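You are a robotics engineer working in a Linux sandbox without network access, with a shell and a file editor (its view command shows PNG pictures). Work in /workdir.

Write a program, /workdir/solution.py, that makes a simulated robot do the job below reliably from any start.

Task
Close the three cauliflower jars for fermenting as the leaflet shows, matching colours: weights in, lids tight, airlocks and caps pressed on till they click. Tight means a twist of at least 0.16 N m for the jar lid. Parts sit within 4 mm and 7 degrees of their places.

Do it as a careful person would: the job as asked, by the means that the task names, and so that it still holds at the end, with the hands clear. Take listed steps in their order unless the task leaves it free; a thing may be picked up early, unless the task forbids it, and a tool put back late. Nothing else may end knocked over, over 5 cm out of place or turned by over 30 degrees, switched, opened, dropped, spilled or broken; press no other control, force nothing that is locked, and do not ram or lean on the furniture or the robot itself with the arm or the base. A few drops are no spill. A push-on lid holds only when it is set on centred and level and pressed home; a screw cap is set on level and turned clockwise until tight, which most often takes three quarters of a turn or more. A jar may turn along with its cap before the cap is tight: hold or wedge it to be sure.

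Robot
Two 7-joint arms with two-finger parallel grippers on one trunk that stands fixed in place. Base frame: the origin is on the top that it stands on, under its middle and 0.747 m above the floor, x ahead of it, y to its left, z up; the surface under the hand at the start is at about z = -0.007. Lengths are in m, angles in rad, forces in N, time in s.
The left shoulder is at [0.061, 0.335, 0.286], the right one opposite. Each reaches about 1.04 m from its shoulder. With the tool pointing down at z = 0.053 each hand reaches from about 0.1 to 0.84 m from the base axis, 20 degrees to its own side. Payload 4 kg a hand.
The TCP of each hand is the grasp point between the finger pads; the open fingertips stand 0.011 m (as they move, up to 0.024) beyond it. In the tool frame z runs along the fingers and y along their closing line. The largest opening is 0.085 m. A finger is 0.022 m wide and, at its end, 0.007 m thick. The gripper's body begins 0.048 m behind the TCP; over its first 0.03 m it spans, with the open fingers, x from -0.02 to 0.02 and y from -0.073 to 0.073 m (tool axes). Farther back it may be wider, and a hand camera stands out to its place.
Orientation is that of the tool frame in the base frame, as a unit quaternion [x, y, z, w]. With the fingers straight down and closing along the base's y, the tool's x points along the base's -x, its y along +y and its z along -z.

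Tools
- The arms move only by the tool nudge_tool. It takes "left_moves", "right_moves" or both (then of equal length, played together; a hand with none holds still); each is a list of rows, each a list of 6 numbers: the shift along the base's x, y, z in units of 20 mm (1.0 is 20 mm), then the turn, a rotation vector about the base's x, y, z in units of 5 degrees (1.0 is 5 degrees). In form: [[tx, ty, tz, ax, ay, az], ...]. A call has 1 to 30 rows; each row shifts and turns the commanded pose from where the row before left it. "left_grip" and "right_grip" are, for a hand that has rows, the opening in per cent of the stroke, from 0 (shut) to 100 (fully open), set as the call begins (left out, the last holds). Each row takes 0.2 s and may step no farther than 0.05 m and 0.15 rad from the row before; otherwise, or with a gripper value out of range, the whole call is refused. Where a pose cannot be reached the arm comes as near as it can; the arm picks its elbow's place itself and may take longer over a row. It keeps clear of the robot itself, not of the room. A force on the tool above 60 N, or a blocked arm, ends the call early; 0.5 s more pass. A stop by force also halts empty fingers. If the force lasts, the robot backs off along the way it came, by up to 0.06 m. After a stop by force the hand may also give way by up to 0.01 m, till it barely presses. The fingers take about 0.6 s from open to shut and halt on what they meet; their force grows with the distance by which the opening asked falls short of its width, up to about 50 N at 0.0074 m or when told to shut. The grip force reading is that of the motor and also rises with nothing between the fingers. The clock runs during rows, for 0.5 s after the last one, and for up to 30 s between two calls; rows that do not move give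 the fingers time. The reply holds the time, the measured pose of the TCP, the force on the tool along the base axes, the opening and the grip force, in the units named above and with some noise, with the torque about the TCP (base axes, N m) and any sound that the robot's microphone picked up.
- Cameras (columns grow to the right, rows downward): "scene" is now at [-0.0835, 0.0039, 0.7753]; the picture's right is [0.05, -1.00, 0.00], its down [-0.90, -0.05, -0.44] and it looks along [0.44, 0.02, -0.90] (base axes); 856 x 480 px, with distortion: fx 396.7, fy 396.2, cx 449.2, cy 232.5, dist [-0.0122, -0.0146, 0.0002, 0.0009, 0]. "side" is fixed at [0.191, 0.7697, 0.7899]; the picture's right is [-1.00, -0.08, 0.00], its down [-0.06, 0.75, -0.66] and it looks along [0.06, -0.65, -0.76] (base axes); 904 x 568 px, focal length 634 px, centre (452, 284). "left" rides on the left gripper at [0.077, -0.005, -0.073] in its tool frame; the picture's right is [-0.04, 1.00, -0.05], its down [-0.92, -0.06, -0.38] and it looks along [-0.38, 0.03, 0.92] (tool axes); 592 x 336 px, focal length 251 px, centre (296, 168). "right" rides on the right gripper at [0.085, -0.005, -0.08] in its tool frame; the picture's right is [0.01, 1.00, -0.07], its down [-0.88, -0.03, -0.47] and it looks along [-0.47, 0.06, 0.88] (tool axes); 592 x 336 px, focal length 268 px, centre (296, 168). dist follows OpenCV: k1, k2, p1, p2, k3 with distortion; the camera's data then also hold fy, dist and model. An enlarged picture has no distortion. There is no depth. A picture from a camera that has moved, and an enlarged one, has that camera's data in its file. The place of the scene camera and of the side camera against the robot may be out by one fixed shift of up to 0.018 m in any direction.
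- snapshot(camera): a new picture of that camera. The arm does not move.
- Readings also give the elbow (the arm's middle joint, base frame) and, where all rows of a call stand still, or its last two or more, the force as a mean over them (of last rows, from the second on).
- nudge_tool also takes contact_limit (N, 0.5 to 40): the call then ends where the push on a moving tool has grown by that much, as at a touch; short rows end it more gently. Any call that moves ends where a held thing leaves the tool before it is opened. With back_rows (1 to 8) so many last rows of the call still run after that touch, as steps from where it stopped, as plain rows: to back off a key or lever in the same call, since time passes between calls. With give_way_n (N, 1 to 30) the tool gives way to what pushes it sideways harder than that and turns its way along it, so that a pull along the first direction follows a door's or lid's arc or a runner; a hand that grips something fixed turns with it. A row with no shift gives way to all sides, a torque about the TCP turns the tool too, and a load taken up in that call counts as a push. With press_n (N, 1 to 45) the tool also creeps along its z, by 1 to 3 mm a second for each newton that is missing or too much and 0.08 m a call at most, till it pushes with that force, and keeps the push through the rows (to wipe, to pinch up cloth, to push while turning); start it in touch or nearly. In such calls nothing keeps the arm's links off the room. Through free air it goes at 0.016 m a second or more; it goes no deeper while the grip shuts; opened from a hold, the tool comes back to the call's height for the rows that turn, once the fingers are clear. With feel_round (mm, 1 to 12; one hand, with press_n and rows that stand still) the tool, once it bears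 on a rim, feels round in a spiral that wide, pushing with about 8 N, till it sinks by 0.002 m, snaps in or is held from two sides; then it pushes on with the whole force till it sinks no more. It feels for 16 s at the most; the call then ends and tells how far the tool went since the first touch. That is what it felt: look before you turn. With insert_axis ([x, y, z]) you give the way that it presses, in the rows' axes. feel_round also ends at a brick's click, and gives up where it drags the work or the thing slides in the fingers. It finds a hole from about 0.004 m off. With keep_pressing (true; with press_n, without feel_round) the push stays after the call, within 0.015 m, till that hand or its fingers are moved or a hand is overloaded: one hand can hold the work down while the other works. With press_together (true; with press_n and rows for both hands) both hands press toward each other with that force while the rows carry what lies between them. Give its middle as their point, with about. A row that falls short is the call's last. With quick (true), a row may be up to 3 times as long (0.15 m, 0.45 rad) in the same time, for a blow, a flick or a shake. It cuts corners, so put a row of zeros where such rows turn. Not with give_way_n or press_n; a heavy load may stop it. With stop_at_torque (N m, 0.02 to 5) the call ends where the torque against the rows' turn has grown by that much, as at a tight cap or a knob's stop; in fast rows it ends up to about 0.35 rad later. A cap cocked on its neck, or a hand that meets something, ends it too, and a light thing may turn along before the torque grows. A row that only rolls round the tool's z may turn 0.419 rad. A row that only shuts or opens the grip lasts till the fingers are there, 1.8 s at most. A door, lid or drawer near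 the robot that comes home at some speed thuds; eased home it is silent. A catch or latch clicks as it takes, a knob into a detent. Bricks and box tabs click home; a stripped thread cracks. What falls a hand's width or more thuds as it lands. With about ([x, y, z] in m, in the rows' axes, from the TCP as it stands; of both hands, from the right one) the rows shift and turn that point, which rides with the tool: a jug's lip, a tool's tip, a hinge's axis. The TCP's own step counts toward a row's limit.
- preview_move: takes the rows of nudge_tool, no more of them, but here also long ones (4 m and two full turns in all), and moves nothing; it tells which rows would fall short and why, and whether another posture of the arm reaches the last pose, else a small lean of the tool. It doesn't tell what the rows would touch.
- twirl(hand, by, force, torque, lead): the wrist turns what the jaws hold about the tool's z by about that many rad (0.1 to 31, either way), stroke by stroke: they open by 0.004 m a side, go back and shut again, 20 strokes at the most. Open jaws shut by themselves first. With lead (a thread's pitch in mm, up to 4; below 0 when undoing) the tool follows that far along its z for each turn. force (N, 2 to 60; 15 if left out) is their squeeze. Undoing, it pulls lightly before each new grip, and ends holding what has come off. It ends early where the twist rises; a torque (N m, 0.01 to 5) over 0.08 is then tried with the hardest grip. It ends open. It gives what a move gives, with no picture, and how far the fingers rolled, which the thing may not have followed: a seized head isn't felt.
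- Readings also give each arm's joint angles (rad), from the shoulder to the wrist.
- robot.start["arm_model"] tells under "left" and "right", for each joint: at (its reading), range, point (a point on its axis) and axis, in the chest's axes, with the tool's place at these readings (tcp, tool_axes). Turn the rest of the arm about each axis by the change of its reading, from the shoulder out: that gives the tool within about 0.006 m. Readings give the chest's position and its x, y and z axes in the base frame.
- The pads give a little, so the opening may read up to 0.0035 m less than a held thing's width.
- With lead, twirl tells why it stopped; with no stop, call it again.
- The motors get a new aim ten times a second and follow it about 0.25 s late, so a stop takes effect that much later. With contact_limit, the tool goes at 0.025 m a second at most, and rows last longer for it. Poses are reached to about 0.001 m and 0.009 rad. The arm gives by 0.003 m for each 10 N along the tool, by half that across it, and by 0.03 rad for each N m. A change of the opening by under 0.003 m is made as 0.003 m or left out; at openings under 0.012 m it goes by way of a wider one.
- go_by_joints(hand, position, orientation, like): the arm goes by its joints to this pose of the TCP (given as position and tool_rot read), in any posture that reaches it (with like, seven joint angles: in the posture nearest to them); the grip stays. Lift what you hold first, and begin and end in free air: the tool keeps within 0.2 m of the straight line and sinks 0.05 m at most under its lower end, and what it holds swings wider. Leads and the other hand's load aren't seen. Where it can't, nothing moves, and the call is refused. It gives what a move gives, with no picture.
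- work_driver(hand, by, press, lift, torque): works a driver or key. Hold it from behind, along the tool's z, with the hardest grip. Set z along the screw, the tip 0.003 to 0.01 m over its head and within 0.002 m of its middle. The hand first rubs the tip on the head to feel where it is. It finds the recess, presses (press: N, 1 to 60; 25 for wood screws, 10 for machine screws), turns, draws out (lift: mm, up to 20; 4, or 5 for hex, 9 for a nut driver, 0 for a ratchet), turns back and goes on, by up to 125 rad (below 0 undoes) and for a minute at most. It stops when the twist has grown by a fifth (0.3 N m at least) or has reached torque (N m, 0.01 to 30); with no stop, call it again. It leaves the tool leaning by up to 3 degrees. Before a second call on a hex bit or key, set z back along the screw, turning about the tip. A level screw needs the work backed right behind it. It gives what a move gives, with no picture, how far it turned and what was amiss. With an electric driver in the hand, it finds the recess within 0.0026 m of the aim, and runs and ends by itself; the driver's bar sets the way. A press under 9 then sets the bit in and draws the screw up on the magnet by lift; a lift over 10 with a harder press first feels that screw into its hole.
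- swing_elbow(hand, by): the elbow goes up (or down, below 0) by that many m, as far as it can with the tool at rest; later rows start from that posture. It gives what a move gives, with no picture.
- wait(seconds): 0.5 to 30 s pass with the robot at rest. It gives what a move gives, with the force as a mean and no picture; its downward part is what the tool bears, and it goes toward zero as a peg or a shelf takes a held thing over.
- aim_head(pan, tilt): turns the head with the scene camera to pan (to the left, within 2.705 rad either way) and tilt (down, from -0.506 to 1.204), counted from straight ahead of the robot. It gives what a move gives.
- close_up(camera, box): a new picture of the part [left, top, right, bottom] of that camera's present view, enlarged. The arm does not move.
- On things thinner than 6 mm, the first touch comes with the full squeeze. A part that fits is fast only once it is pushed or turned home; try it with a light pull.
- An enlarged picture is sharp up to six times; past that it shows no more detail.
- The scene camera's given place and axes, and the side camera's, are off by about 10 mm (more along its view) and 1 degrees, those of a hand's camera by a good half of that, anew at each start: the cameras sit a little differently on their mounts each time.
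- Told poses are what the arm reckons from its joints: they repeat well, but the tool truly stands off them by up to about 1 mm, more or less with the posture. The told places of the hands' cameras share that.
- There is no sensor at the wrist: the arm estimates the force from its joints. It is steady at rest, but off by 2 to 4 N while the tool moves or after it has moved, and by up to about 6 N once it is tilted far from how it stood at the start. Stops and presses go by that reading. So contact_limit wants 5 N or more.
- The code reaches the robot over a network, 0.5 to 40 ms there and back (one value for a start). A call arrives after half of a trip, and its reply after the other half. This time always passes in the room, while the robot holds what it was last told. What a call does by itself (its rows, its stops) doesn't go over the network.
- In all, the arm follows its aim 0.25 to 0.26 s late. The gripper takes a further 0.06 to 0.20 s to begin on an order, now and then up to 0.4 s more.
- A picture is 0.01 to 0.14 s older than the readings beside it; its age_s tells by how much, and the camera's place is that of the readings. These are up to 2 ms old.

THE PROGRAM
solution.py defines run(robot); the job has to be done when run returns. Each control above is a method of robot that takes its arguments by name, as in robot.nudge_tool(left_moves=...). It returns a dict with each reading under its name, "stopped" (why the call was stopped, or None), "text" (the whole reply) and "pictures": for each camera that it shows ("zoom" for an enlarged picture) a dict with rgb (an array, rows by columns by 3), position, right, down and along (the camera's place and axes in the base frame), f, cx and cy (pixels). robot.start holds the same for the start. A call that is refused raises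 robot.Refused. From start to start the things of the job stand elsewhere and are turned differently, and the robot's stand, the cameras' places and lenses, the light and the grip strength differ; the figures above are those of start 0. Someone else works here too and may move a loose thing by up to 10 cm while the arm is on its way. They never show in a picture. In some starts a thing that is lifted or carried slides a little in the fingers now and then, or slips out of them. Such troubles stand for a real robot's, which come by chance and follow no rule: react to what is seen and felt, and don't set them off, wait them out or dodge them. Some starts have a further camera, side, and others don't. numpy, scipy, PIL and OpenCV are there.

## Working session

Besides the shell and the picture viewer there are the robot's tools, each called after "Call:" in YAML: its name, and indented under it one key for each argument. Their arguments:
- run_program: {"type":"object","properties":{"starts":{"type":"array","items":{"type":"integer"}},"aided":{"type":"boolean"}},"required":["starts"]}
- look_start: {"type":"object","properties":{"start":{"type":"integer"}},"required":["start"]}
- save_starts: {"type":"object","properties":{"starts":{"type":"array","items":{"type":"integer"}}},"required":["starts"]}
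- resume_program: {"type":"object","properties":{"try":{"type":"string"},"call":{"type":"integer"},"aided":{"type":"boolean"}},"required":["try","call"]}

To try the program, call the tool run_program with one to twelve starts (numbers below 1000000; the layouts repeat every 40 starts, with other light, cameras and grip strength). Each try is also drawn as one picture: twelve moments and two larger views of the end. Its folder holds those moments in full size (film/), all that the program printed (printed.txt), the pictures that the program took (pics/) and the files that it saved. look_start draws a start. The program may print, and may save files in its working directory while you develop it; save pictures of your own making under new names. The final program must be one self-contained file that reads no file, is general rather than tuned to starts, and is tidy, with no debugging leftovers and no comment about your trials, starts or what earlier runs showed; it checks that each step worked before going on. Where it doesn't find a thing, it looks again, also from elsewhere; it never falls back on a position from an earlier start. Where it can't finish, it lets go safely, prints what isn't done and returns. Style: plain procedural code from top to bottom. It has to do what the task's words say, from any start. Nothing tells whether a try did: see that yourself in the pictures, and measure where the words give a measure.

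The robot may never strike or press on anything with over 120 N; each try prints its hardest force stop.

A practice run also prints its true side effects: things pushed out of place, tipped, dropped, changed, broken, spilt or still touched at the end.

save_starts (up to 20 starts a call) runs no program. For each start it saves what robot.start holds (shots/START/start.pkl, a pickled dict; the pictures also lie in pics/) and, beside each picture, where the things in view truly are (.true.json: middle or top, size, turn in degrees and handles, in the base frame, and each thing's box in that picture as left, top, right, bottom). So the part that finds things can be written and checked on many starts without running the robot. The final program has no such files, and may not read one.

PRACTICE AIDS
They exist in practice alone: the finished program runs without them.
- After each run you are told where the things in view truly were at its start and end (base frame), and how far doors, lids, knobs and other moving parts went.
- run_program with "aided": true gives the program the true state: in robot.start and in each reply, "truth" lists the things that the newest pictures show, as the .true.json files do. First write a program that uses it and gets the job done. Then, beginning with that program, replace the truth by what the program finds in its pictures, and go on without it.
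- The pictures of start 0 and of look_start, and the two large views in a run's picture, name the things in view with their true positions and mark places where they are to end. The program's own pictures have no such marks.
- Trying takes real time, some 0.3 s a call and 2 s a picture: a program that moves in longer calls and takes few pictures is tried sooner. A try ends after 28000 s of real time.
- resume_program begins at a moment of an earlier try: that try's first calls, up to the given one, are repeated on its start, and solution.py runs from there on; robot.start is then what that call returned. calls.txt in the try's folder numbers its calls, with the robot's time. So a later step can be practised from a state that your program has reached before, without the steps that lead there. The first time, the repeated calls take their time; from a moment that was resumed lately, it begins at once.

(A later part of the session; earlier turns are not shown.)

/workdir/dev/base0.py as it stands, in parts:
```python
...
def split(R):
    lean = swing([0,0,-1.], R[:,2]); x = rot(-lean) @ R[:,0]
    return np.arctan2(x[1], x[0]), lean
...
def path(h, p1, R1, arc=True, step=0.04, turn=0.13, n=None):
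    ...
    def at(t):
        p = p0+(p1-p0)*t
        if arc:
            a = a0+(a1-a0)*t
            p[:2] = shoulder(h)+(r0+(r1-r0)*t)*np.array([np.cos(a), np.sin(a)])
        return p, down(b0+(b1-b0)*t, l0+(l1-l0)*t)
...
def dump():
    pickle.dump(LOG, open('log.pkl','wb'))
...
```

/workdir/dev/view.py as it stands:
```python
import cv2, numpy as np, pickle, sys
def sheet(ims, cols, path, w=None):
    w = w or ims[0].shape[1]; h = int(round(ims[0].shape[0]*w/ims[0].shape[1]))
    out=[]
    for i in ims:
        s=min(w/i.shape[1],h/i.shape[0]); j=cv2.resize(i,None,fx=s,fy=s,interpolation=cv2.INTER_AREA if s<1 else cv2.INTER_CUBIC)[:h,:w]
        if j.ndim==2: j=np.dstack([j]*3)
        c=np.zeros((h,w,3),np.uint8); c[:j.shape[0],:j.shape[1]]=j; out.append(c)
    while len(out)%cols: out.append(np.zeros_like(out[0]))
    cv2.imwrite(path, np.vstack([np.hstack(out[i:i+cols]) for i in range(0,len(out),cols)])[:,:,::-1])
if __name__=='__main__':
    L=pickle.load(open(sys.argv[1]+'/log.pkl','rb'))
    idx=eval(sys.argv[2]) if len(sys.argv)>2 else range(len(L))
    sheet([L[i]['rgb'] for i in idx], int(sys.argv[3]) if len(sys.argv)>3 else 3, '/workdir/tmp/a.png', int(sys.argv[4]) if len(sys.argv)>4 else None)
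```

Call:
run_program:
  starts: [0,2,5,6,9,10,13,14,16,19]
  aided: true

```text
start 0: the program ran to its end; ended at 85 s after 45 calls; force stops 0; side effects: none; picture: runs/010_start0/film.png
truly, at the start (base frame, m): jar holder middle [0.24, 0.041, 0.011], turned 48.0 degrees; turmeric cauliflower jar middle [0.307, 0.341, 0.056], turned 147.0 degrees; pickle weight middle [0.186, 0.328, 0.011], turned -133.0 degrees; beet cauliflower jar middle [0.334, 0.256, 0.056], turned 97.0 degrees; pickle weight middle [0.194, -0.345, 0.011], turned 91.0 degrees; chilli cauliflower jar middle [0.374, 0.457, 0.053], turned 126.0 degrees; pickle weight middle [0.263, 0.222, 0.011], turned 159.0 degrees; jar lid middle [0.29, -0.165, 0.017], turned 44.0 degrees; airlock middle [0.377, -0.21, 0.022], turned -89.0 degrees; airlock cap middle [0.188, 0.414, 0.007], turned -179.0 degrees; jar lid middle [0.286, -0.339, 0.017], turned 10.0 degrees; airlock middle [0.388, -0.265, 0.043], turned -89.0 degrees; airlock cap middle [0.208, -0.241, 0.007], turned 120.0 degrees; jar lid middle [0.3, -0.252, 0.017], turned -20.0 degrees; airlock middle [0.389, -0.353, 0.043], turned -89.0 degrees; airlock cap middle [0.359, -0.101, -0.001], turned 82.0 degrees
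truly, at the end (base frame, m): jar holder middle [0.24, 0.041, 0.011], turned 48.0 degrees; turmeric cauliflower jar middle [0.307, 0.341, 0.056], turned 147.0 degrees; pickle weight middle [0.186, 0.328, 0.011], turned -133.0 degrees; beet cauliflower jar middle [0.334, 0.256, 0.056], turned 97.0 degrees; pickle weight middle [0.194, -0.345, 0.011], turned 91.0 degrees; chilli cauliflower jar middle [0.374, 0.457, 0.053], turned 126.0 degrees; pickle weight middle [0.263, 0.222, 0.011], turned 159.0 degrees; jar lid middle [0.29, -0.165, 0.017], turned 44.0 degrees; airlock middle [0.377, -0.21, 0.022], turned -89.0 degrees; airlock cap middle [0.188, 0.414, 0.007], turned -179.0 degrees; jar lid middle [0.286, -0.339, 0.017], turned 10.0 degrees; airlock middle [0.388, -0.265, 0.043], turned -89.0 degrees; airlock cap middle [0.208, -0.241, 0.007], turned 120.0 degrees; jar lid middle [0.3, -0.252, 0.017], turned -20.0 degrees; airlock middle [0.389, -0.353, 0.043], turned -89.0 degrees; airlock cap middle [0.359, -0.101, -0.001], turned 82.0 degrees

start 2: the program ran to its end; ended at 84 s after 45 calls; force stops 0; side effects: none; picture: runs/010_start2/film.png
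truly, at the start (base frame, m): jar holder middle [0.264, 0.118, 0.008], turned 162.0 degrees; turmeric cauliflower jar middle [0.214, 0.532, 0.053], turned -95.0 degrees; pickle weight middle [0.176, 0.332, 0.005], turned -1.0 degrees; beet cauliflower jar middle [0.369, 0.475, 0.053], turned -141.0 degrees; pickle weight middle [0.252, 0.344, 0.008], turned 13.0 degrees; chilli cauliflower jar middle [0.352, 0.331, 0.053], turned 46.0 degrees; pickle weight middle [0.305, 0.557, 0.008], turned 33.0 degrees; jar lid middle [0.328, -0.242, 0.014], turned 25.0 degrees; airlock middle [0.397, -0.117, 0.014], turned 23.0 degrees; airlock cap middle [0.182, -0.159, 0.002], turned -170.0 degrees; jar lid middle [0.339, -0.165, 0.014], turned -7.0 degrees; airlock middle [0.405, -0.186, 0.04], turned -98.0 degrees; airlock cap middle [0.205, -0.25, 0.005], turned 27.0 degrees; jar lid middle [0.334, -0.076, 0.014], turned -26.0 degrees; airlock middle [0.414, -0.253, 0.014], turned 45.0 degrees; airlock cap middle [0.239, -0.069, 0.005], turned 93.0 degrees
truly, at the end (base frame, m): jar holder middle [0.264, 0.118, 0.008], turned 162.0 degrees; turmeric cauliflower jar middle [0.214, 0.532, 0.053], turned -95.0 degrees; pickle weight middle [0.176, 0.332, 0.005], turned -1.0 degrees; beet cauliflower jar middle [0.369, 0.475, 0.053], turned -141.0 degrees; pickle weight middle [0.252, 0.344, 0.008], turned 13.0 degrees; chilli cauliflower jar middle [0.352, 0.331, 0.053], turned 46.0 degrees; pickle weight middle [0.305, 0.557, 0.008], turned 33.0 degrees; jar lid middle [0.328, -0.242, 0.014], turned 25.0 degrees; airlock middle [0.397, -0.117, 0.014], turned 23.0 degrees; airlock cap middle [0.182, -0.159, 0.002], turned -170.0 degrees; jar lid middle [0.339, -0.165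, 0.014], turned -7.0 degrees; airlock middle [0.405, -0.186, 0.04], turned -98.0 degrees; airlock cap middle [0.205, -0.25, 0.005], turned 27.0 degrees; jar lid middle [0.334, -0.076, 0.014], turned -26.0 degrees; airlock middle [0.414, -0.253, 0.014], turned 45.0 degrees; airlock cap middle [0.239, -0.069, 0.005], turned 93.0 degrees

start 5: the program ran to its end; ended at 86 s after 45 calls; force stops 0; side effects: none; picture: runs/010_start5/film.png
truly, at the start (base frame, m): jar holder middle [0.286, 0.03, 0.014], turned -162.0 degrees; turmeric cauliflower jar middle [0.271, 0.403, 0.059], turned 47.0 degrees; pickle weight middle [0.195, 0.208, 0.006], turned 12.0 degrees; beet cauliflower jar middle [0.402, 0.403, 0.059], turned 69.0 degrees; pickle weight middle [0.244, -0.361, 0.014], turned 144.0 degrees; chilli cauliflower jar middle [0.382, 0.295, 0.059], turned -134.0 degrees; pickle weight middle [0.251, 0.282, 0.014], turned -128.0 degrees; jar lid middle [0.352, -0.362, 0.02], turned 144.0 degrees; airlock middle [0.438, -0.331, 0.02], turned -93.0 degrees; airlock cap middle [0.291, -0.176, 0.011], turned 113.0 degrees; jar lid middle [0.44, -0.143, 0.017], turned -14.0 degrees; airlock middle [0.51, -0.312, 0.012], turned -29.0 degrees; airlock cap middle [0.31, 0.254, 0.011], turned -130.0 degrees; jar lid middle [0.344, -0.29, 0.02], turned -101.0 degrees; airlock middle [0.399, -0.202, 0.02], turned 164.0 degrees; airlock cap middle [0.347, -0.182, 0.011], turned -125.0 degrees
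truly, at the end (base frame, m): jar holder middle [0.286, 0.03, 0.014], turned -162.0 degrees; turmeric cauliflower jar middle [0.271, 0.403, 0.059], turned 47.0 degrees; pickle weight middle [0.195, 0.208, 0.006], turned 12.0 degrees; beet cauliflower jar middle [0.402, 0.403, 0.059], turned 69.0 degrees; pickle weight middle [0.244, -0.361, 0.014], turned 144.0 degrees; chilli cauliflower jar middle [0.382, 0.295, 0.059], turned -134.0 degrees; pickle weight middle [0.251, 0.282, 0.014], turned -128.0 degrees; jar lid middle [0.352, -0.362, 0.02], turned 144.0 degrees; airlock middle [0.438, -0.331, 0.02], turned -93.0 degrees; airlock cap middle [0.291, -0.176, 0.011], turned 113.0 degrees; jar lid middle [0.44, -0.143, 0.017], turned -14.0 degrees; airlock middle [0.51, -0.312, 0.012], turned -29.0 degrees; airlock cap middle [0.31, 0.254, 0.011], turned -130.0 degrees; jar lid middle [0.344, -0.29, 0.02], turned -101.0 degrees; airlock middle [0.399, -0.202, 0.02], turned 164.0 degrees; airlock cap middle [0.347, -0.182, 0.011], turned -125.0 degrees

start 6: the program ran to its end; ended at 82 s after 45 calls; force stops 0; side effects: none; picture: runs/010_start6/film.png
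truly, at the start (base frame, m): jar holder middle [0.285, -0.045, 0.018], turned -23.0 degrees; turmeric cauliflower jar middle [0.344, 0.232, 0.063], turned -41.0 degrees; pickle weight middle [0.254, 0.238, 0.018], turned -151.0 degrees; beet cauliflower jar middle [0.307, 0.164, 0.063], turned -115.0 degrees; pickle weight middle [0.193, 0.217, 0.018], turned 60.0 degrees; chilli cauliflower jar middle [0.358, 0.322, 0.063], turned -119.0 degrees; pickle weight middle [0.283, -0.401, 0.018], turned 99.0 degrees; jar lid middle [0.374, -0.26, 0.024], turned -131.0 degrees; airlock middle [0.292, -0.318, 0.024], turned -87.0 degrees; airlock cap middle [0.249, -0.27, 0.014], turned -94.0 degrees; jar lid middle [0.374, -0.462, 0.024], turned -57.0 degrees; airlock middle [0.479, -0.319, 0.023], turned -176.0 degrees; airlock cap middle [0.267, 0.354, 0.014], turned 149.0 degrees; jar lid middle [0.37, -0.344, 0.024], turned -76.0 degrees; airlock middle [0.464, -0.396, 0.024], turned -127.0 degrees; airlock cap middle [0.223, -0.205, 0.006], turned 91.0 degrees
truly, at the end (base frame, m): jar holder middle [0.285, -0.045, 0.018], turned -23.0 degrees; turmeric cauliflower jar middle [0.344, 0.232, 0.063], turned -41.0 degrees; pickle weight middle [0.254, 0.238, 0.018], turned -151.0 degrees; beet cauliflower jar middle [0.307, 0.164, 0.063], turned -115.0 degrees; pickle weight middle [0.193, 0.217, 0.018], turned 60.0 degrees; chilli cauliflower jar middle [0.358, 0.322, 0.063], turned -119.0 degrees; pickle weight middle [0.283, -0.401, 0.018], turned 99.0 degrees; jar lid middle [0.374, -0.26, 0.024], turned -131.0 degrees; airlock middle [0.292, -0.318, 0.024], turned -87.0 degrees; airlock cap middle [0.249, -0.27, 0.014], turned -94.0 degrees; jar lid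 middle [0.374, -0.462, 0.024], turned -57.0 degrees; airlock middle [0.479, -0.319, 0.023], turned -176.0 degrees; airlock cap middle [0.267, 0.354, 0.014], turned 149.0 degrees; jar lid middle [0.37, -0.344, 0.024], turned -76.0 degrees; airlock middle [0.464, -0.396, 0.024], turned -127.0 degrees; airlock cap middle [0.223, -0.205, 0.006], turned 91.0 degrees

start 9: the program ran to its end; ended at 81 s after 45 calls; force stops 0; side effects: none; picture: runs/010_start9/film.png
truly, at the start (base frame, m): jar holder middle [0.341, 0.006, 0.012], turned -30.0 degrees; turmeric cauliflower jar middle [0.414, 0.245, 0.057], turned 149.0 degrees; pickle weight middle [0.211, -0.403, 0.012], turned -92.0 degrees; beet cauliflower jar middle [0.395, 0.154, 0.057], turned -109.0 degrees; pickle weight middle [0.33, 0.237, 0.012], turned -56.0 degrees; chilli cauliflower jar middle [0.462, 0.312, 0.057], turned 161.0 degrees; pickle weight middle [0.32, 0.135, 0.012], turned 102.0 degrees; jar lid middle [0.422, -0.326, 0.017], turned 146.0 degrees; airlock middle [0.449, -0.202, 0.009], turned -18.0 degrees; airlock cap middle [0.369, 0.297, 0.008], turned -19.0 degrees; jar lid middle [0.294, -0.359, 0.017], turned -26.0 degrees; airlock middle [0.25, -0.169, 0.009], turned 108.0 degrees; airlock cap middle [0.238, -0.284, 0.008], turned 97.0 degrees; jar lid middle [0.327, -0.281, 0.017], turned -43.0 degrees; airlock middle [0.388, -0.423, 0.017], turned 90.0 degrees; airlock cap middle [0.211, -0.249, 0.008], turned -108.0 degrees
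truly, at the end (base frame, m): jar holder middle [0.341, 0.006, 0.012], turned -30.0 degrees; turmeric cauliflower jar middle [0.414, 0.245, 0.057], turned 149.0 degrees; pickle weight middle [0.211, -0.403, 0.012], turned -92.0 degrees; beet cauliflower jar middle [0.395, 0.154, 0.057], turned -109.0 degrees; pickle weight middle [0.33, 0.237, 0.012], turned -56.0 degrees; chilli cauliflower jar middle [0.462, 0.312, 0.057], turned 161.0 degrees; pickle weight middle [0.32, 0.135, 0.012], turned 102.0 degrees; jar lid middle [0.422, -0.326, 0.017], turned 146.0 degrees; airlock middle [0.449, -0.202, 0.009], turned -18.0 degrees; airlock cap middle [0.369, 0.297, 0.008], turned -19.0 degrees; jar lid middle [0.294, -0.359, 0.017], turned -26.0 degrees; airlock middle [0.25, -0.169, 0.009], turned 108.0 degrees; airlock cap middle [0.238, -0.284, 0.008], turned 97.0 degrees; jar lid middle [0.327, -0.281, 0.017], turned -43.0 degrees; airlock middle [0.388, -0.423, 0.017], turned 90.0 degrees; airlock cap middle [0.211, -0.249, 0.008], turned -108.0 degrees

start 10: the program ran to its end; ended at 83 s after 45 calls; force stops 0; side effects: none; picture: runs/010_start10/film.png
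truly, at the start (base frame, m): jar holder middle [0.355, 0.029, 0.009], turned 3.0 degrees; turmeric cauliflower jar middle [0.33, 0.305, 0.054], turned 47.0 degrees; pickle weight middle [0.297, 0.509, 0.009], turned 36.0 degrees; beet cauliflower jar middle [0.35, 0.407, 0.054], turned -31.0 degrees; pickle weight middle [0.201, 0.459, 0.006], turned -171.0 degrees; chilli cauliflower jar middle [0.409, 0.476, 0.054], turned 59.0 degrees; pickle weight middle [0.195, -0.144, 0.009], turned 129.0 degrees; jar lid middle [0.284, -0.085, 0.014], turned -145.0 degrees; airlock middle [0.37, -0.153, 0.014], turned -137.0 degrees; airlock cap middle [0.166, -0.272, 0.005], turned 83.0 degrees; jar lid middle [0.286, -0.166, 0.014], turned 60.0 degrees; airlock middle [0.455, -0.246, 0.006], turned 160.0 degrees; airlock cap middle [0.27, 0.336, 0.005], turned -177.0 degrees; jar lid middle [0.331, -0.235, 0.014], turned -38.0 degrees; airlock middle [0.381, -0.045, 0.006], turned 101.0 degrees; airlock cap middle [0.18, -0.076, 0.005], turned 40.0 degrees
truly, at the end (base frame, m): jar holder middle [0.355, 0.029, 0.009], turned 3.0 degrees; turmeric cauliflower jar middle [0.33, 0.305, 0.054], turned 47.0 degrees; pickle weight middle [0.297, 0.509, 0.009], turned 36.0 degrees; beet cauliflower jar middle [0.35, 0.407, 0.054], turned -31.0 degrees; pickle weight middle [0.201, 0.459, 0.006], turned -171.0 degrees; chilli cauliflower jar middle [0.409, 0.476, 0.054], turned 59.0 degrees; pickle weight middle [0.195, -0.144, 0.009], turned 129.0 degrees; jar lid middle [0.284, -0.085, 0.014], turned -145.0 degrees; airlock middle [0.37, -0.153, 0.014], turned -137.0 degrees; airlock cap middle [0.166, -0.272, 0.005], turned 83.0 degrees; jar lid middle [0.286, -0.166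, 0.014], turned 60.0 degrees; airlock middle [0.455, -0.246, 0.006], turned 160.0 degrees; airlock cap middle [0.27, 0.336, 0.005], turned -177.0 degrees; jar lid middle [0.331, -0.235, 0.014], turned -38.0 degrees; airlock middle [0.381, -0.045, 0.006], turned 101.0 degrees; airlock cap middle [0.18, -0.076, 0.005], turned 40.0 degrees

start 13: the program ran to its end; ended at 87 s after 45 calls; force stops 0; side effects: none; picture: runs/010_start13/film.png
truly, at the start (base frame, m): jar holder middle [0.3, 0.053, 0.012], turned -85.0 degrees; turmeric cauliflower jar middle [0.363, 0.365, 0.057], turned -30.0 degrees; pickle weight middle [0.174, 0.482, 0.004], turned 12.0 degrees; beet cauliflower jar middle [0.358, 0.472, 0.057], turned 82.0 degrees; pickle weight middle [0.266, 0.375, 0.012], turned -4.0 degrees; chilli cauliflower jar middle [0.37, 0.258, 0.057], turned 71.0 degrees; pickle weight middle [0.232, 0.313, 0.012], turned 149.0 degrees; jar lid middle [0.353, -0.305, 0.017], turned -130.0 degrees; airlock middle [0.214, -0.075, 0.009], turned -163.0 degrees; airlock cap middle [0.228, -0.17, 0.008], turned 67.0 degrees; jar lid middle [0.335, -0.22, 0.017], turned 82.0 degrees; airlock middle [0.517, 0.044, 0.009], turned 56.0 degrees; airlock cap middle [0.259, -0.214, 0.008], turned 51.0 degrees; jar lid middle [0.406, -0.173, 0.017], turned -179.0 degrees; airlock middle [0.51, -0.298, 0.009], turned 150.0 degrees; airlock cap middle [0.297, -0.15, 0.008], turned -18.0 degrees
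truly, at the end (base frame, m): jar holder middle [0.3, 0.053, 0.012], turned -85.0 degrees; turmeric cauliflower jar middle [0.363, 0.365, 0.057], turned -30.0 degrees; pickle weight middle [0.174, 0.482, 0.004], turned 12.0 degrees; beet cauliflower jar middle [0.358, 0.472, 0.057], turned 82.0 degrees; pickle weight middle [0.266, 0.375, 0.012], turned -4.0 degrees; chilli cauliflower jar middle [0.37, 0.258, 0.057], turned 71.0 degrees; pickle weight middle [0.232, 0.313, 0.012], turned 149.0 degrees; jar lid middle [0.353, -0.305, 0.017], turned -130.0 degrees; airlock middle [0.214, -0.075, 0.009], turned -163.0 degrees; airlock cap middle [0.228, -0.17, 0.008], turned 67.0 degrees; jar lid middle [0.335, -0.22, 0.017], turned 82.0 degrees; airlock middle [0.517, 0.044, 0.009], turned 56.0 degrees; airlock cap middle [0.259, -0.214, 0.008], turned 51.0 degrees; jar lid middle [0.406, -0.173, 0.017], turned -179.0 degrees; airlock middle [0.51, -0.298, 0.009], turned 150.0 degrees; airlock cap middle [0.297, -0.15, 0.008], turned -18.0 degrees

start 14: the program ran to its end; ended at 83 s after 45 calls; force stops 0; side effects: none; picture: runs/010_start14/film.png
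truly, at the start (base frame, m): jar holder middle [0.243, 0.009, 0.015], turned 170.0 degrees; turmeric cauliflower jar middle [0.314, 0.295, 0.06], turned -96.0 degrees; pickle weight middle [0.137, -0.168, 0.015], turned -98.0 degrees; beet cauliflower jar middle [0.28, 0.181, 0.06], turned -139.0 degrees; pickle weight middle [0.18, 0.351, 0.015], turned 173.0 degrees; chilli cauliflower jar middle [0.281, 0.397, 0.06], turned 27.0 degrees; pickle weight middle [0.161, -0.294, 0.015], turned 172.0 degrees; jar lid middle [0.268, -0.192, 0.02], turned 174.0 degrees; airlock middle [0.317, -0.271, 0.02], turned -31.0 degrees; airlock cap middle [0.188, 0.407, 0.011], turned 151.0 degrees; jar lid middle [0.235, -0.364, 0.02], turned 62.0 degrees; airlock middle [0.358, -0.143, 0.017], turned 28.0 degrees; airlock cap middle [0.168, -0.35, 0.011], turned 136.0 degrees; jar lid middle [0.237, -0.269, 0.02], turned -8.0 degrees; airlock middle [0.415, -0.334, 0.012], turned -170.0 degrees; airlock cap middle [0.197, 0.293, 0.011], turned 80.0 degrees
truly, at the end (base frame, m): jar holder middle [0.243, 0.009, 0.015], turned 170.0 degrees; turmeric cauliflower jar middle [0.314, 0.295, 0.06], turned -96.0 degrees; pickle weight middle [0.137, -0.168, 0.015], turned -98.0 degrees; beet cauliflower jar middle [0.28, 0.181, 0.06], turned -139.0 degrees; pickle weight middle [0.18, 0.351, 0.015], turned 173.0 degrees; chilli cauliflower jar middle [0.281, 0.397, 0.06], turned 27.0 degrees; pickle weight middle [0.161, -0.294, 0.015], turned 172.0 degrees; jar lid middle [0.268, -0.192, 0.02], turned 174.0 degrees; airlock middle [0.317, -0.271, 0.02], turned -31.0 degrees; airlock cap middle [0.188, 0.407, 0.011], turned 151.0 degrees; jar lid middle [0.235, -0.364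, 0.02], turned 62.0 degrees; airlock middle [0.358, -0.143, 0.017], turned 28.0 degrees; airlock cap middle [0.168, -0.35, 0.011], turned 136.0 degrees; jar lid middle [0.237, -0.269, 0.02], turned -8.0 degrees; airlock middle [0.415, -0.334, 0.012], turned -170.0 degrees; airlock cap middle [0.197, 0.293, 0.011], turned 80.0 degrees

start 16: the program ran to its end; ended at 84 s after 45 calls; force stops 0; side effects: none; picture: runs/010_start16/film.png
truly, at the start (base frame, m): jar holder middle [0.335, -0.016, 0.018], turned 165.0 degrees; turmeric cauliflower jar middle [0.349, 0.243, 0.063], turned -161.0 degrees; pickle weight middle [0.208, -0.266, 0.018], turned -82.0 degrees; beet cauliflower jar middle [0.219, 0.197, 0.063], turned -91.0 degrees; pickle weight middle [0.307, 0.333, 0.018], turned 90.0 degrees; chilli cauliflower jar middle [0.391, 0.318, 0.063], turned -40.0 degrees; pickle weight middle [0.281, 0.105, 0.018], turned -127.0 degrees; jar lid middle [0.29, -0.257, 0.023], turned -101.0 degrees; airlock middle [0.565, -0.171, 0.015], turned 25.0 degrees; airlock cap middle [0.222, -0.188, 0.006], turned -15.0 degrees; jar lid middle [0.354, -0.311, 0.023], turned 177.0 degrees; airlock middle [0.393, -0.349, 0.023], turned 111.0 degrees; airlock cap middle [0.218, -0.405, 0.014], turned -94.0 degrees; jar lid middle [0.342, -0.424, 0.023], turned -71.0 degrees; airlock middle [0.28, -0.365, 0.023], turned 30.0 degrees; airlock cap middle [0.228, 0.317, 0.014], turned 128.0 degrees
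truly, at the end (base frame, m): jar holder middle [0.335, -0.016, 0.018], turned 165.0 degrees; turmeric cauliflower jar middle [0.349, 0.243, 0.063], turned -161.0 degrees; pickle weight middle [0.208, -0.266, 0.018], turned -82.0 degrees; beet cauliflower jar middle [0.219, 0.197, 0.063], turned -91.0 degrees; pickle weight middle [0.307, 0.333, 0.018], turned 90.0 degrees; chilli cauliflower jar middle [0.391, 0.318, 0.063], turned -40.0 degrees; pickle weight middle [0.281, 0.105, 0.018], turned -127.0 degrees; jar lid middle [0.29, -0.257, 0.023], turned -101.0 degrees; airlock middle [0.565, -0.171, 0.015], turned 25.0 degrees; airlock cap middle [0.222, -0.188, 0.006], turned -15.0 degrees; jar lid middle [0.354, -0.311, 0.023], turned 177.0 degrees; airlock middle [0.393, -0.349, 0.023], turned 111.0 degrees; airlock cap middle [0.218, -0.405, 0.014], turned -94.0 degrees; jar lid middle [0.342, -0.424, 0.023], turned -71.0 degrees; airlock middle [0.28, -0.365, 0.023], turned 30.0 degrees; airlock cap middle [0.228, 0.317, 0.014], turned 128.0 degrees

start 19: the program ran to its end; ended at 84 s after 45 calls; force stops 0; side effects: none; picture: runs/010_start19/film.png
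truly, at the start (base frame, m): jar holder middle [0.321, -0.021, 0.014], turned -147.0 degrees; turmeric cauliflower jar middle [0.416, 0.321, 0.059], turned -108.0 degrees; pickle weight middle [0.242, -0.401, 0.014], turned 151.0 degrees; beet cauliflower jar middle [0.413, 0.154, 0.059], turned 164.0 degrees; pickle weight middle [0.235, 0.269, 0.014], turned 30.0 degrees; chilli cauliflower jar middle [0.249, 0.354, 0.059], turned -154.0 degrees; pickle weight middle [0.246, -0.275, 0.014], turned -173.0 degrees; jar lid middle [0.335, -0.439, 0.019], turned -37.0 degrees; airlock middle [0.544, -0.28, 0.011], turned 165.0 degrees; airlock cap middle [0.316, 0.238, 0.01], turned 149.0 degrees; jar lid middle [0.35, -0.228, 0.019], turned 128.0 degrees; airlock middle [0.371, -0.326, 0.019], turned 97.0 degrees; airlock cap middle [0.33, 0.34, 0.01], turned 146.0 degrees; jar lid middle [0.298, -0.357, 0.019], turned 126.0 degrees; airlock middle [0.42, -0.383, 0.019], turned 119.0 degrees; airlock cap middle [0.238, -0.328, 0.01], turned 124.0 degrees
truly, at the end (base frame, m): jar holder middle [0.321, -0.021, 0.014], turned -147.0 degrees; turmeric cauliflower jar middle [0.416, 0.321, 0.059], turned -108.0 degrees; pickle weight middle [0.242, -0.401, 0.014], turned 151.0 degrees; beet cauliflower jar middle [0.413, 0.154, 0.059], turned 164.0 degrees; pickle weight middle [0.235, 0.269, 0.014], turned 30.0 degrees; chilli cauliflower jar middle [0.249, 0.354, 0.059], turned -154.0 degrees; pickle weight middle [0.246, -0.275, 0.014], turned -173.0 degrees; jar lid middle [0.335, -0.439, 0.019], turned -37.0 degrees; airlock middle [0.544, -0.28, 0.011], turned 165.0 degrees; airlock cap middle [0.316, 0.238, 0.01], turned 149.0 degrees; jar lid middle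 [0.35, -0.228, 0.019], turned 128.0 degrees; airlock middle [0.371, -0.326, 0.019], turned 97.0 degrees; airlock cap middle [0.33, 0.34, 0.01], turned 146.0 degrees; jar lid middle [0.298, -0.357, 0.019], turned 126.0 degrees; airlock middle [0.42, -0.383, 0.019], turned 119.0 degrees; airlock cap middle [0.238, -0.328, 0.01], turned 124.0 degrees
```

```bash
cd /workdir; for d in runs/01[0-9]_*; do echo $d $(cat $d/out.txt); done
```

```text
runs/010_start0 71.21477603912354 85.0
runs/010_start10 69.24741554260254 82.7
runs/010_start13 72.6197075843811 86.6
runs/010_start14 68.64137554168701 83.2
runs/010_start16 70.10952115058899 83.9
runs/010_start19 70.76653552055359 83.7
runs/010_start2 70.11246013641357 84.3
runs/010_start5 72.76002955436707 85.7
runs/010_start6 68.50949430465698 82.1
runs/010_start9 65.82390785217285 81.0
```

```bash
cd /workdir && cat > src/10_base.py <<'E'
"""Close three cauliflower jars for fermenting, as the leaflet shows.

The hand cameras are calibrated from a survey of the table. The parts are found by
matching their known outlines to the edges in the pictures. Then the jars go into
the holder and take their weights, lids, airlocks and caps, colour by colour.
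"""
import itertools

import cv2
import numpy as np
from scipy.optimize import least_squares, linear_sum_assignment
from scipy.spatial.transform import Rotation

UP = np.array([0.0, 0.0, 1.0])
SIDE = {"left": 1, "right": -1}
OTHER = {"left": "right", "right": "left"}
COLOURS = ("yellow", "purple", "red")

# What the program knows at present: the robot, its last readings, the corrections of
# the cameras, the height of the table and the things on it.
state = {}


class Trouble(Exception):
    """A step has not worked."""


# ---------------------------------------------------------------- geometry

def rot(vector):
    return Rotation.from_rotvec(np.array(vector, float)).as_matrix()


def rotvec(matrix):
    return Rotation.from_matrix(matrix).as_rotvec()


def norm(vector):
    return np.linalg.norm(vector, axis=-1)


def unit(vector):
    vector = np.asarray(vector, float)
    return vector / np.maximum(norm(vector), 1e-12)[..., None]


def wrap(angle, period=2 * np.pi):
    return (angle + period / 2) % period - period / 2


def heading(vector):
    return np.arctan2(vector[1], vector[0])


def level(angle):
    """The horizontal unit vector of that heading."""
    return np.array([np.cos(angle), np.sin(angle), 0.0])


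def swing(a, b):
    """The shortest turn from direction a to direction b, as a rotation vector."""
    across = np.cross(a, b)
    if norm(across) < 1e-9:
        return np.zeros(3) if np.dot(a, b) > 0 else np.pi * unit(np.cross(a, [0.6, 0.7, 0.4]))
    return unit(across) * np.arctan2(norm(across), np.dot(a, b))


def frame(z, x):
    """Axes with this z, and with their x as near to the given one as can be."""
    z = unit(z)
    y = unit(np.cross(z, x))
    return np.column_stack([np.cross(y, z), y, z])


def slant(axis):
    """The angle between a direction and straight up."""
    return np.arccos(np.clip(axis[2], -1, 1))

E
cat > src/32_calib.py <<'E'

# ---------------------------------------------------------------- calibration

def features(view):
    """Rays (in the camera's axes) and descriptors of the corners and spots in a view."""
    grey = np.log(cv2.cvtColor(view["rgb"], cv2.COLOR_RGB2GRAY).astype(np.float32) + 10)
    grey = np.clip(128 + 160 * (grey - cv2.GaussianBlur(grey, (0, 0), 20)), 0, 255).astype(np.uint8)
    sift = cv2.SIFT_create(1500, contrastThreshold=0.015, enable_precise_upscale=True)
    keys, descriptors = sift.detectAndCompute(grey, None)
    if len(keys) < 2:
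        return np.tile(UP, (2, 1)), np.zeros((2, 128), np.float32)
    flat = (np.array([key.pt for key in keys]) - view["centre"]) / view["f"]
    rays = unit(np.column_stack([flat, np.ones(len(flat))]))
    return rays, np.sqrt(descriptors / (descriptors.sum(1, keepdims=True) + 1e-6))


def feature_tracks(views, found, tolerance):
    """Rows (track, view, feature) of the features that are seen in several views."""
    parent = {}

    def root(node):
        while parent.setdefault(node, node) != node:
            node = parent[node]
        return node

    rays = [own @ view["R"].T for view, (own, _) in zip(views, found)]
    for i, j in itertools.combinations(range(len(views)), 2):
        baseline = views[j]["o"] - views[i]["o"]
        if norm(baseline) < 0.03:
            continue
        likeness = found[i][1] @ found[j][1].T
        likeness[np.abs(unit(np.cross(rays[i], baseline)) @ rays[j].T) > tolerance] = 0
        rows, best, back = np.arange(len(likeness)), likeness.argmax(1), likeness.argmax(0)
        first = 1 - likeness[rows, best]
        likeness[rows, best] = 0
        good = (first < 0.1) & (first < 0.56 * (1 - likeness.max(1))) & (back[best] == rows)
        for a, b in zip(rows[good], best[good]):
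            parent[root((i, a))] = root((j, b))
    tracks = {}
    for node in list(parent):
        tracks.setdefault(root(node), []).append(node)
    tracks = [track for track in tracks.values() if len({i for i, _ in track}) == len(track)]
    return np.array([(k, i, a) for k, track in enumerate(tracks) for i, a in track], int).reshape(-1, 3)


def triangulate(views, track, seen_in, rays):
    """The tracks' points, each sighting's miss in pixels and its distance."""
    origins = np.array([view["o"] for view in views])[seen_in]
    axes = np.array([view["R"] for view in views])[seen_in]
    focal = np.array([view["f"] for view in views])[seen_in]
    along = np.einsum("nij,nj->ni", axes, rays)
    across = np.eye(3) - along[:, :, None] * along[:, None, :]
    starts = np.flatnonzero(np.diff(track, prepend=-1))
    left = np.add.reduceat(across, starts) + 1e-9 * np.eye(3)
    right = np.add.reduceat(np.einsum("nij,nj->ni", across, origins), starts)
    points = np.linalg.solve(left, right[..., None])[..., 0]
    local = np.einsum("nij,ni->nj", axes, points[track] - origins)
    miss = (local[:, :2] / local[:, 2:] - rays[:, :2] / rays[:, 2:]) * focal[:, None]
    return points, miss, local[:, 2]


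def calibrate(views):
    """Find how both hand cameras truly sit on their mounts; give the points seen in the room."""
    found = [features(view) for view in views]
    spread = np.tile([0.01] * 3 + [0.02] * 3, 2)

    def apply(values):
        state["mount"] = {"left": values[:6], "right": values[6:]}
        for view in views:
            correct(view)

    values = np.zeros(12)
    for tolerance in (0.05, 0.006):
        rows = feature_tracks(views, found, tolerance)
        if len(rows) < 200:
            raise Trouble("the hand cameras show too little to calibrate them")
        rays = np.array([found[i][0][a] for _, i, a in rows])
        for scale in (3.0, 1.0, 0.35):
            points, miss, distance = triangulate(views, rows[:, 0], rows[:, 1], rays)
            worst = np.zeros(len(points))
            np.maximum.at(worst, rows[:, 0], norm(miss) + 100 * ((distance < 0.16) | (distance > 1.2)))
            keep = (worst < 4 * scale)[rows[:, 0]]

            def misses(trial):
                apply(trial)
                return np.r_[triangulate(views, rows[:, 0], rows[:, 1], rays)[1][keep].ravel(), 0.3 * trial / spread]

            values = least_squares(misses, values, loss="cauchy", f_scale=scale, x_scale=0.01, max_nfev=12).x
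            apply(values)
    return points[(worst < 1.0) & (np.bincount(rows[:, 0]) > 2)]

E
cat > src/30_view.py <<'E'

# ---------------------------------------------------------------- pictures

def make_view(picture, hand, tcp, tool, width):
    """A picture of a hand camera with all that is needed to measure in it."""
    axes = np.column_stack([picture["right"], picture["down"], picture["along"]])
    view = {"hand": hand, "rgb": picture["rgb"], "f": picture["f"], "gripper": gripper_solids(tcp, tool, width),
            "centre": np.array([picture["cx"], picture["cy"]]) - 0.5, "tcp": tcp, "tool": tool,
            "told": (np.array(picture["position"], float), Rotation.from_matrix(axes).as_matrix())}
    correct(view)
    return view


def correct(view):
    origin, axes = view["told"]
    mount = state["mount"][view["hand"]]
    view["o"], view["R"] = origin + axes @ mount[:3], axes @ rot(mount[3:])


def project(view, points):
    local = (points - view["o"]) @ view["R"]
    return local[..., :2] / np.maximum(local[..., 2:], 1e-3) * view["f"] + view["centre"]


def inside(view, pixels, margin=2):
    height, width = view["rgb"].shape[:2]
    return np.all((pixels >= margin) & (pixels <= [width - 1 - margin, height - 1 - margin]), axis=-1)


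def sample(image, pixels):
    """The image's values at these pixels, which come as rows by columns by 2."""
    return cv2.remap(image, pixels.astype(np.float32), None, cv2.INTER_LINEAR, borderMode=cv2.BORDER_REPLICATE)

E
cat > src/20_shapes.py <<'E'

def gripper_solids(tcp, tool, width): return []
E
cat > dev/off.py <<'E'
import sys, glob, pickle, time, os, numpy as np
sys.path.insert(0,'/workdir/dev')
from view import sheet
np.set_printoptions(precision=4, suppress=True, linewidth=200)
for f in sorted(glob.glob('/workdir/src/[0-8]*.py')): exec(compile(open(f).read(),f,'exec'))
def load(d, force=False):
    L=pickle.load(open(d+'/log.pkl','rb'))
    state.clear(); state['mount']={h:np.zeros(6) for h in SIDE}
    V=[make_view(p,p['cam'],p['tcp'],p['tool'],p.get('width',0.085)) for p in L if p['cam'] in SIDE]
    for v,p in zip(V,[p for p in L if p['cam'] in SIDE]): v['tag']=p['tag']; v['truth']=p.get('truth')
    if os.path.exists(d+'/cal.pkl') and not force:
        state['mount'],cloud=pickle.load(open(d+'/cal.pkl','rb'))
        for v in V: correct(v)
    else:
        cloud=calibrate([v for v in V if v['tag'] in ('ring','down','cal')][:22]); pickle.dump((state['mount'],cloud),open(d+'/cal.pkl','wb'))
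        for v in V: correct(v)
    T={}
    for p in L:
        for t in (p.get('truth0') or [])+(p.get('truth') or []): T[(t['name'],tuple(t['centre']))]=t
    return V,cloud,list(T.values())
def ortho(v,c,ex,ey,w,h,res):
    a,b=np.meshgrid((np.arange(int(w/res))-int(w/res)//2)*res,-(np.arange(int(h/res))-int(h/res)//2)*res)
    X=np.array(c)+a[...,None]*np.array(ex)+b[...,None]*np.array(ey)
    uv=project(v,X); im=sample(v['rgb'],uv); im[~inside(v,uv,0)]=0
    return im
def grid(im,res,g=0.01):
    h,w=im.shape[:2]; a,b=np.meshgrid((np.arange(w)-w//2)*res,(np.arange(h)-h//2)*res); im=im.copy()
    m=(np.abs((a+g/2)%g-g/2)<res/2)|(np.abs((b+g/2)%g-g/2)<res/2); im[m]=im[m]*0.7+np.array([0,0,70]); m=(np.abs(a)<res/2)|(np.abs(b)<res/2); im[m]=(0,255,255); return im
RUNS=sorted(glob.glob('/workdir/runs/01[01]_start*'),key=lambda d:int(d.split('start')[1]))
E
cat > dev/t1.py <<'E'
exec(open('/workdir/dev/off.py').read())
ims=[]
for d in RUNS:
    t=time.time(); V,cloud,T=load(d,True)
    print(d[-8:],round(time.time()-t,1),len(cloud),state['mount']['left']*1000,state['mount']['right']*1000,[(t['name'],t['size'],t['centre'],t['yaw']) for t in T if not any(k in t['name'] for k in('jar','airlock','weight'))])
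    z=[t for t in T if 'holder' in t['name']][0]['foot_top_z'][0]
    im=np.median([ortho(v,[.42,0,z+0.008],[0,-1,0],[1,0,0],1.5,.7,.002) for v in V[:0]+[V[12]]],axis=0).astype(np.uint8)
    st=np.array([ortho(v,[.42,0,z+0.008],[0,-1,0],[1,0,0],1.5,.7,.002) for v in V]).astype(np.float32); st[st.sum(-1)==0]=np.nan
    im=np.nan_to_num(np.nanmedian(st,axis=0)); im=(255*(im/255)**0.7).astype(np.uint8).copy()
    for p in cloud:
        if p[2]>z+0.125: cv2.circle(im,(int(375-p[1]/.002),int(175-(p[0]-.42)/.002)),1,(0,255,255) if p[2]<0.22 else (255,0,255),-1)
    ims.append(im)
sheet(ims,2,'/workdir/tmp/a.png')
E
python3 -W ignore dev/t1.py
```

```text
0_start0 5.3 441 [ 1.2115 -1.9868 -4.8051 11.7719 -0.7017 -1.798 ] [-9.8859 -3.7778  8.8457 -6.5669 -7.2763  3.0959] []
0_start2 2.4 157 [-0.1228  0.6764  0.9109  2.967  -0.1868 -7.0008] [ 1.2062  2.6828 -2.2445 -4.5921  6.1508 -1.3441] []
0_start5 4.7 392 [ 4.027  -0.1128 -0.2855 -5.6274  4.8578 -2.3651] [ 1.1638 -9.0266 -2.4503  0.0527  0.6465  4.4843] []
0_start6 3.1 297 [ -0.5912  -3.7628   9.8168  -9.4417 -13.07     0.1051] [ 0.4787  2.5085  2.4739  1.1793  2.7288 -3.9697] []
0_start9 3.3 229 [ 1.8794  0.5607  5.6378 -4.6129 -0.694   0.3072] [  1.484    2.6725 -19.1345  -5.9663   9.9395  -0.605 ] []
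_start10 3.4 211 [ 2.0015 -4.6627 -5.0205  1.0636  8.2436 -3.155 ] [  2.77    -4.9508  -5.098  -19.0742  -5.4404  13.195 ] []
_start13 1.8 218 [  1.1432  -1.5172   7.1113  -2.6818 -12.8057  -5.3951] [-2.0153  3.4451 -7.0742 -7.7517  1.3374  5.8823] []
_start14 6.0 495 [ 0.2891  0.4026  1.8368  6.6182 -7.5852 -5.2644] [ 0.5249  0.2551  3.1367  1.7382 -4.7935  8.5274] []
_start16 2.6 233 [ -4.1894   1.2485   2.6497   3.0137 -10.7752   3.9688] [-4.576  -4.1855 -2.3604  3.3059 -0.3258 -3.4164] []
_start19 4.7 424 [ 0.8698 -3.1227  8.9421  4.831  -7.346   2.1812] [ -1.5283  -0.2722 -12.0279   5.6852  -7.7553  -5.0533] []
```

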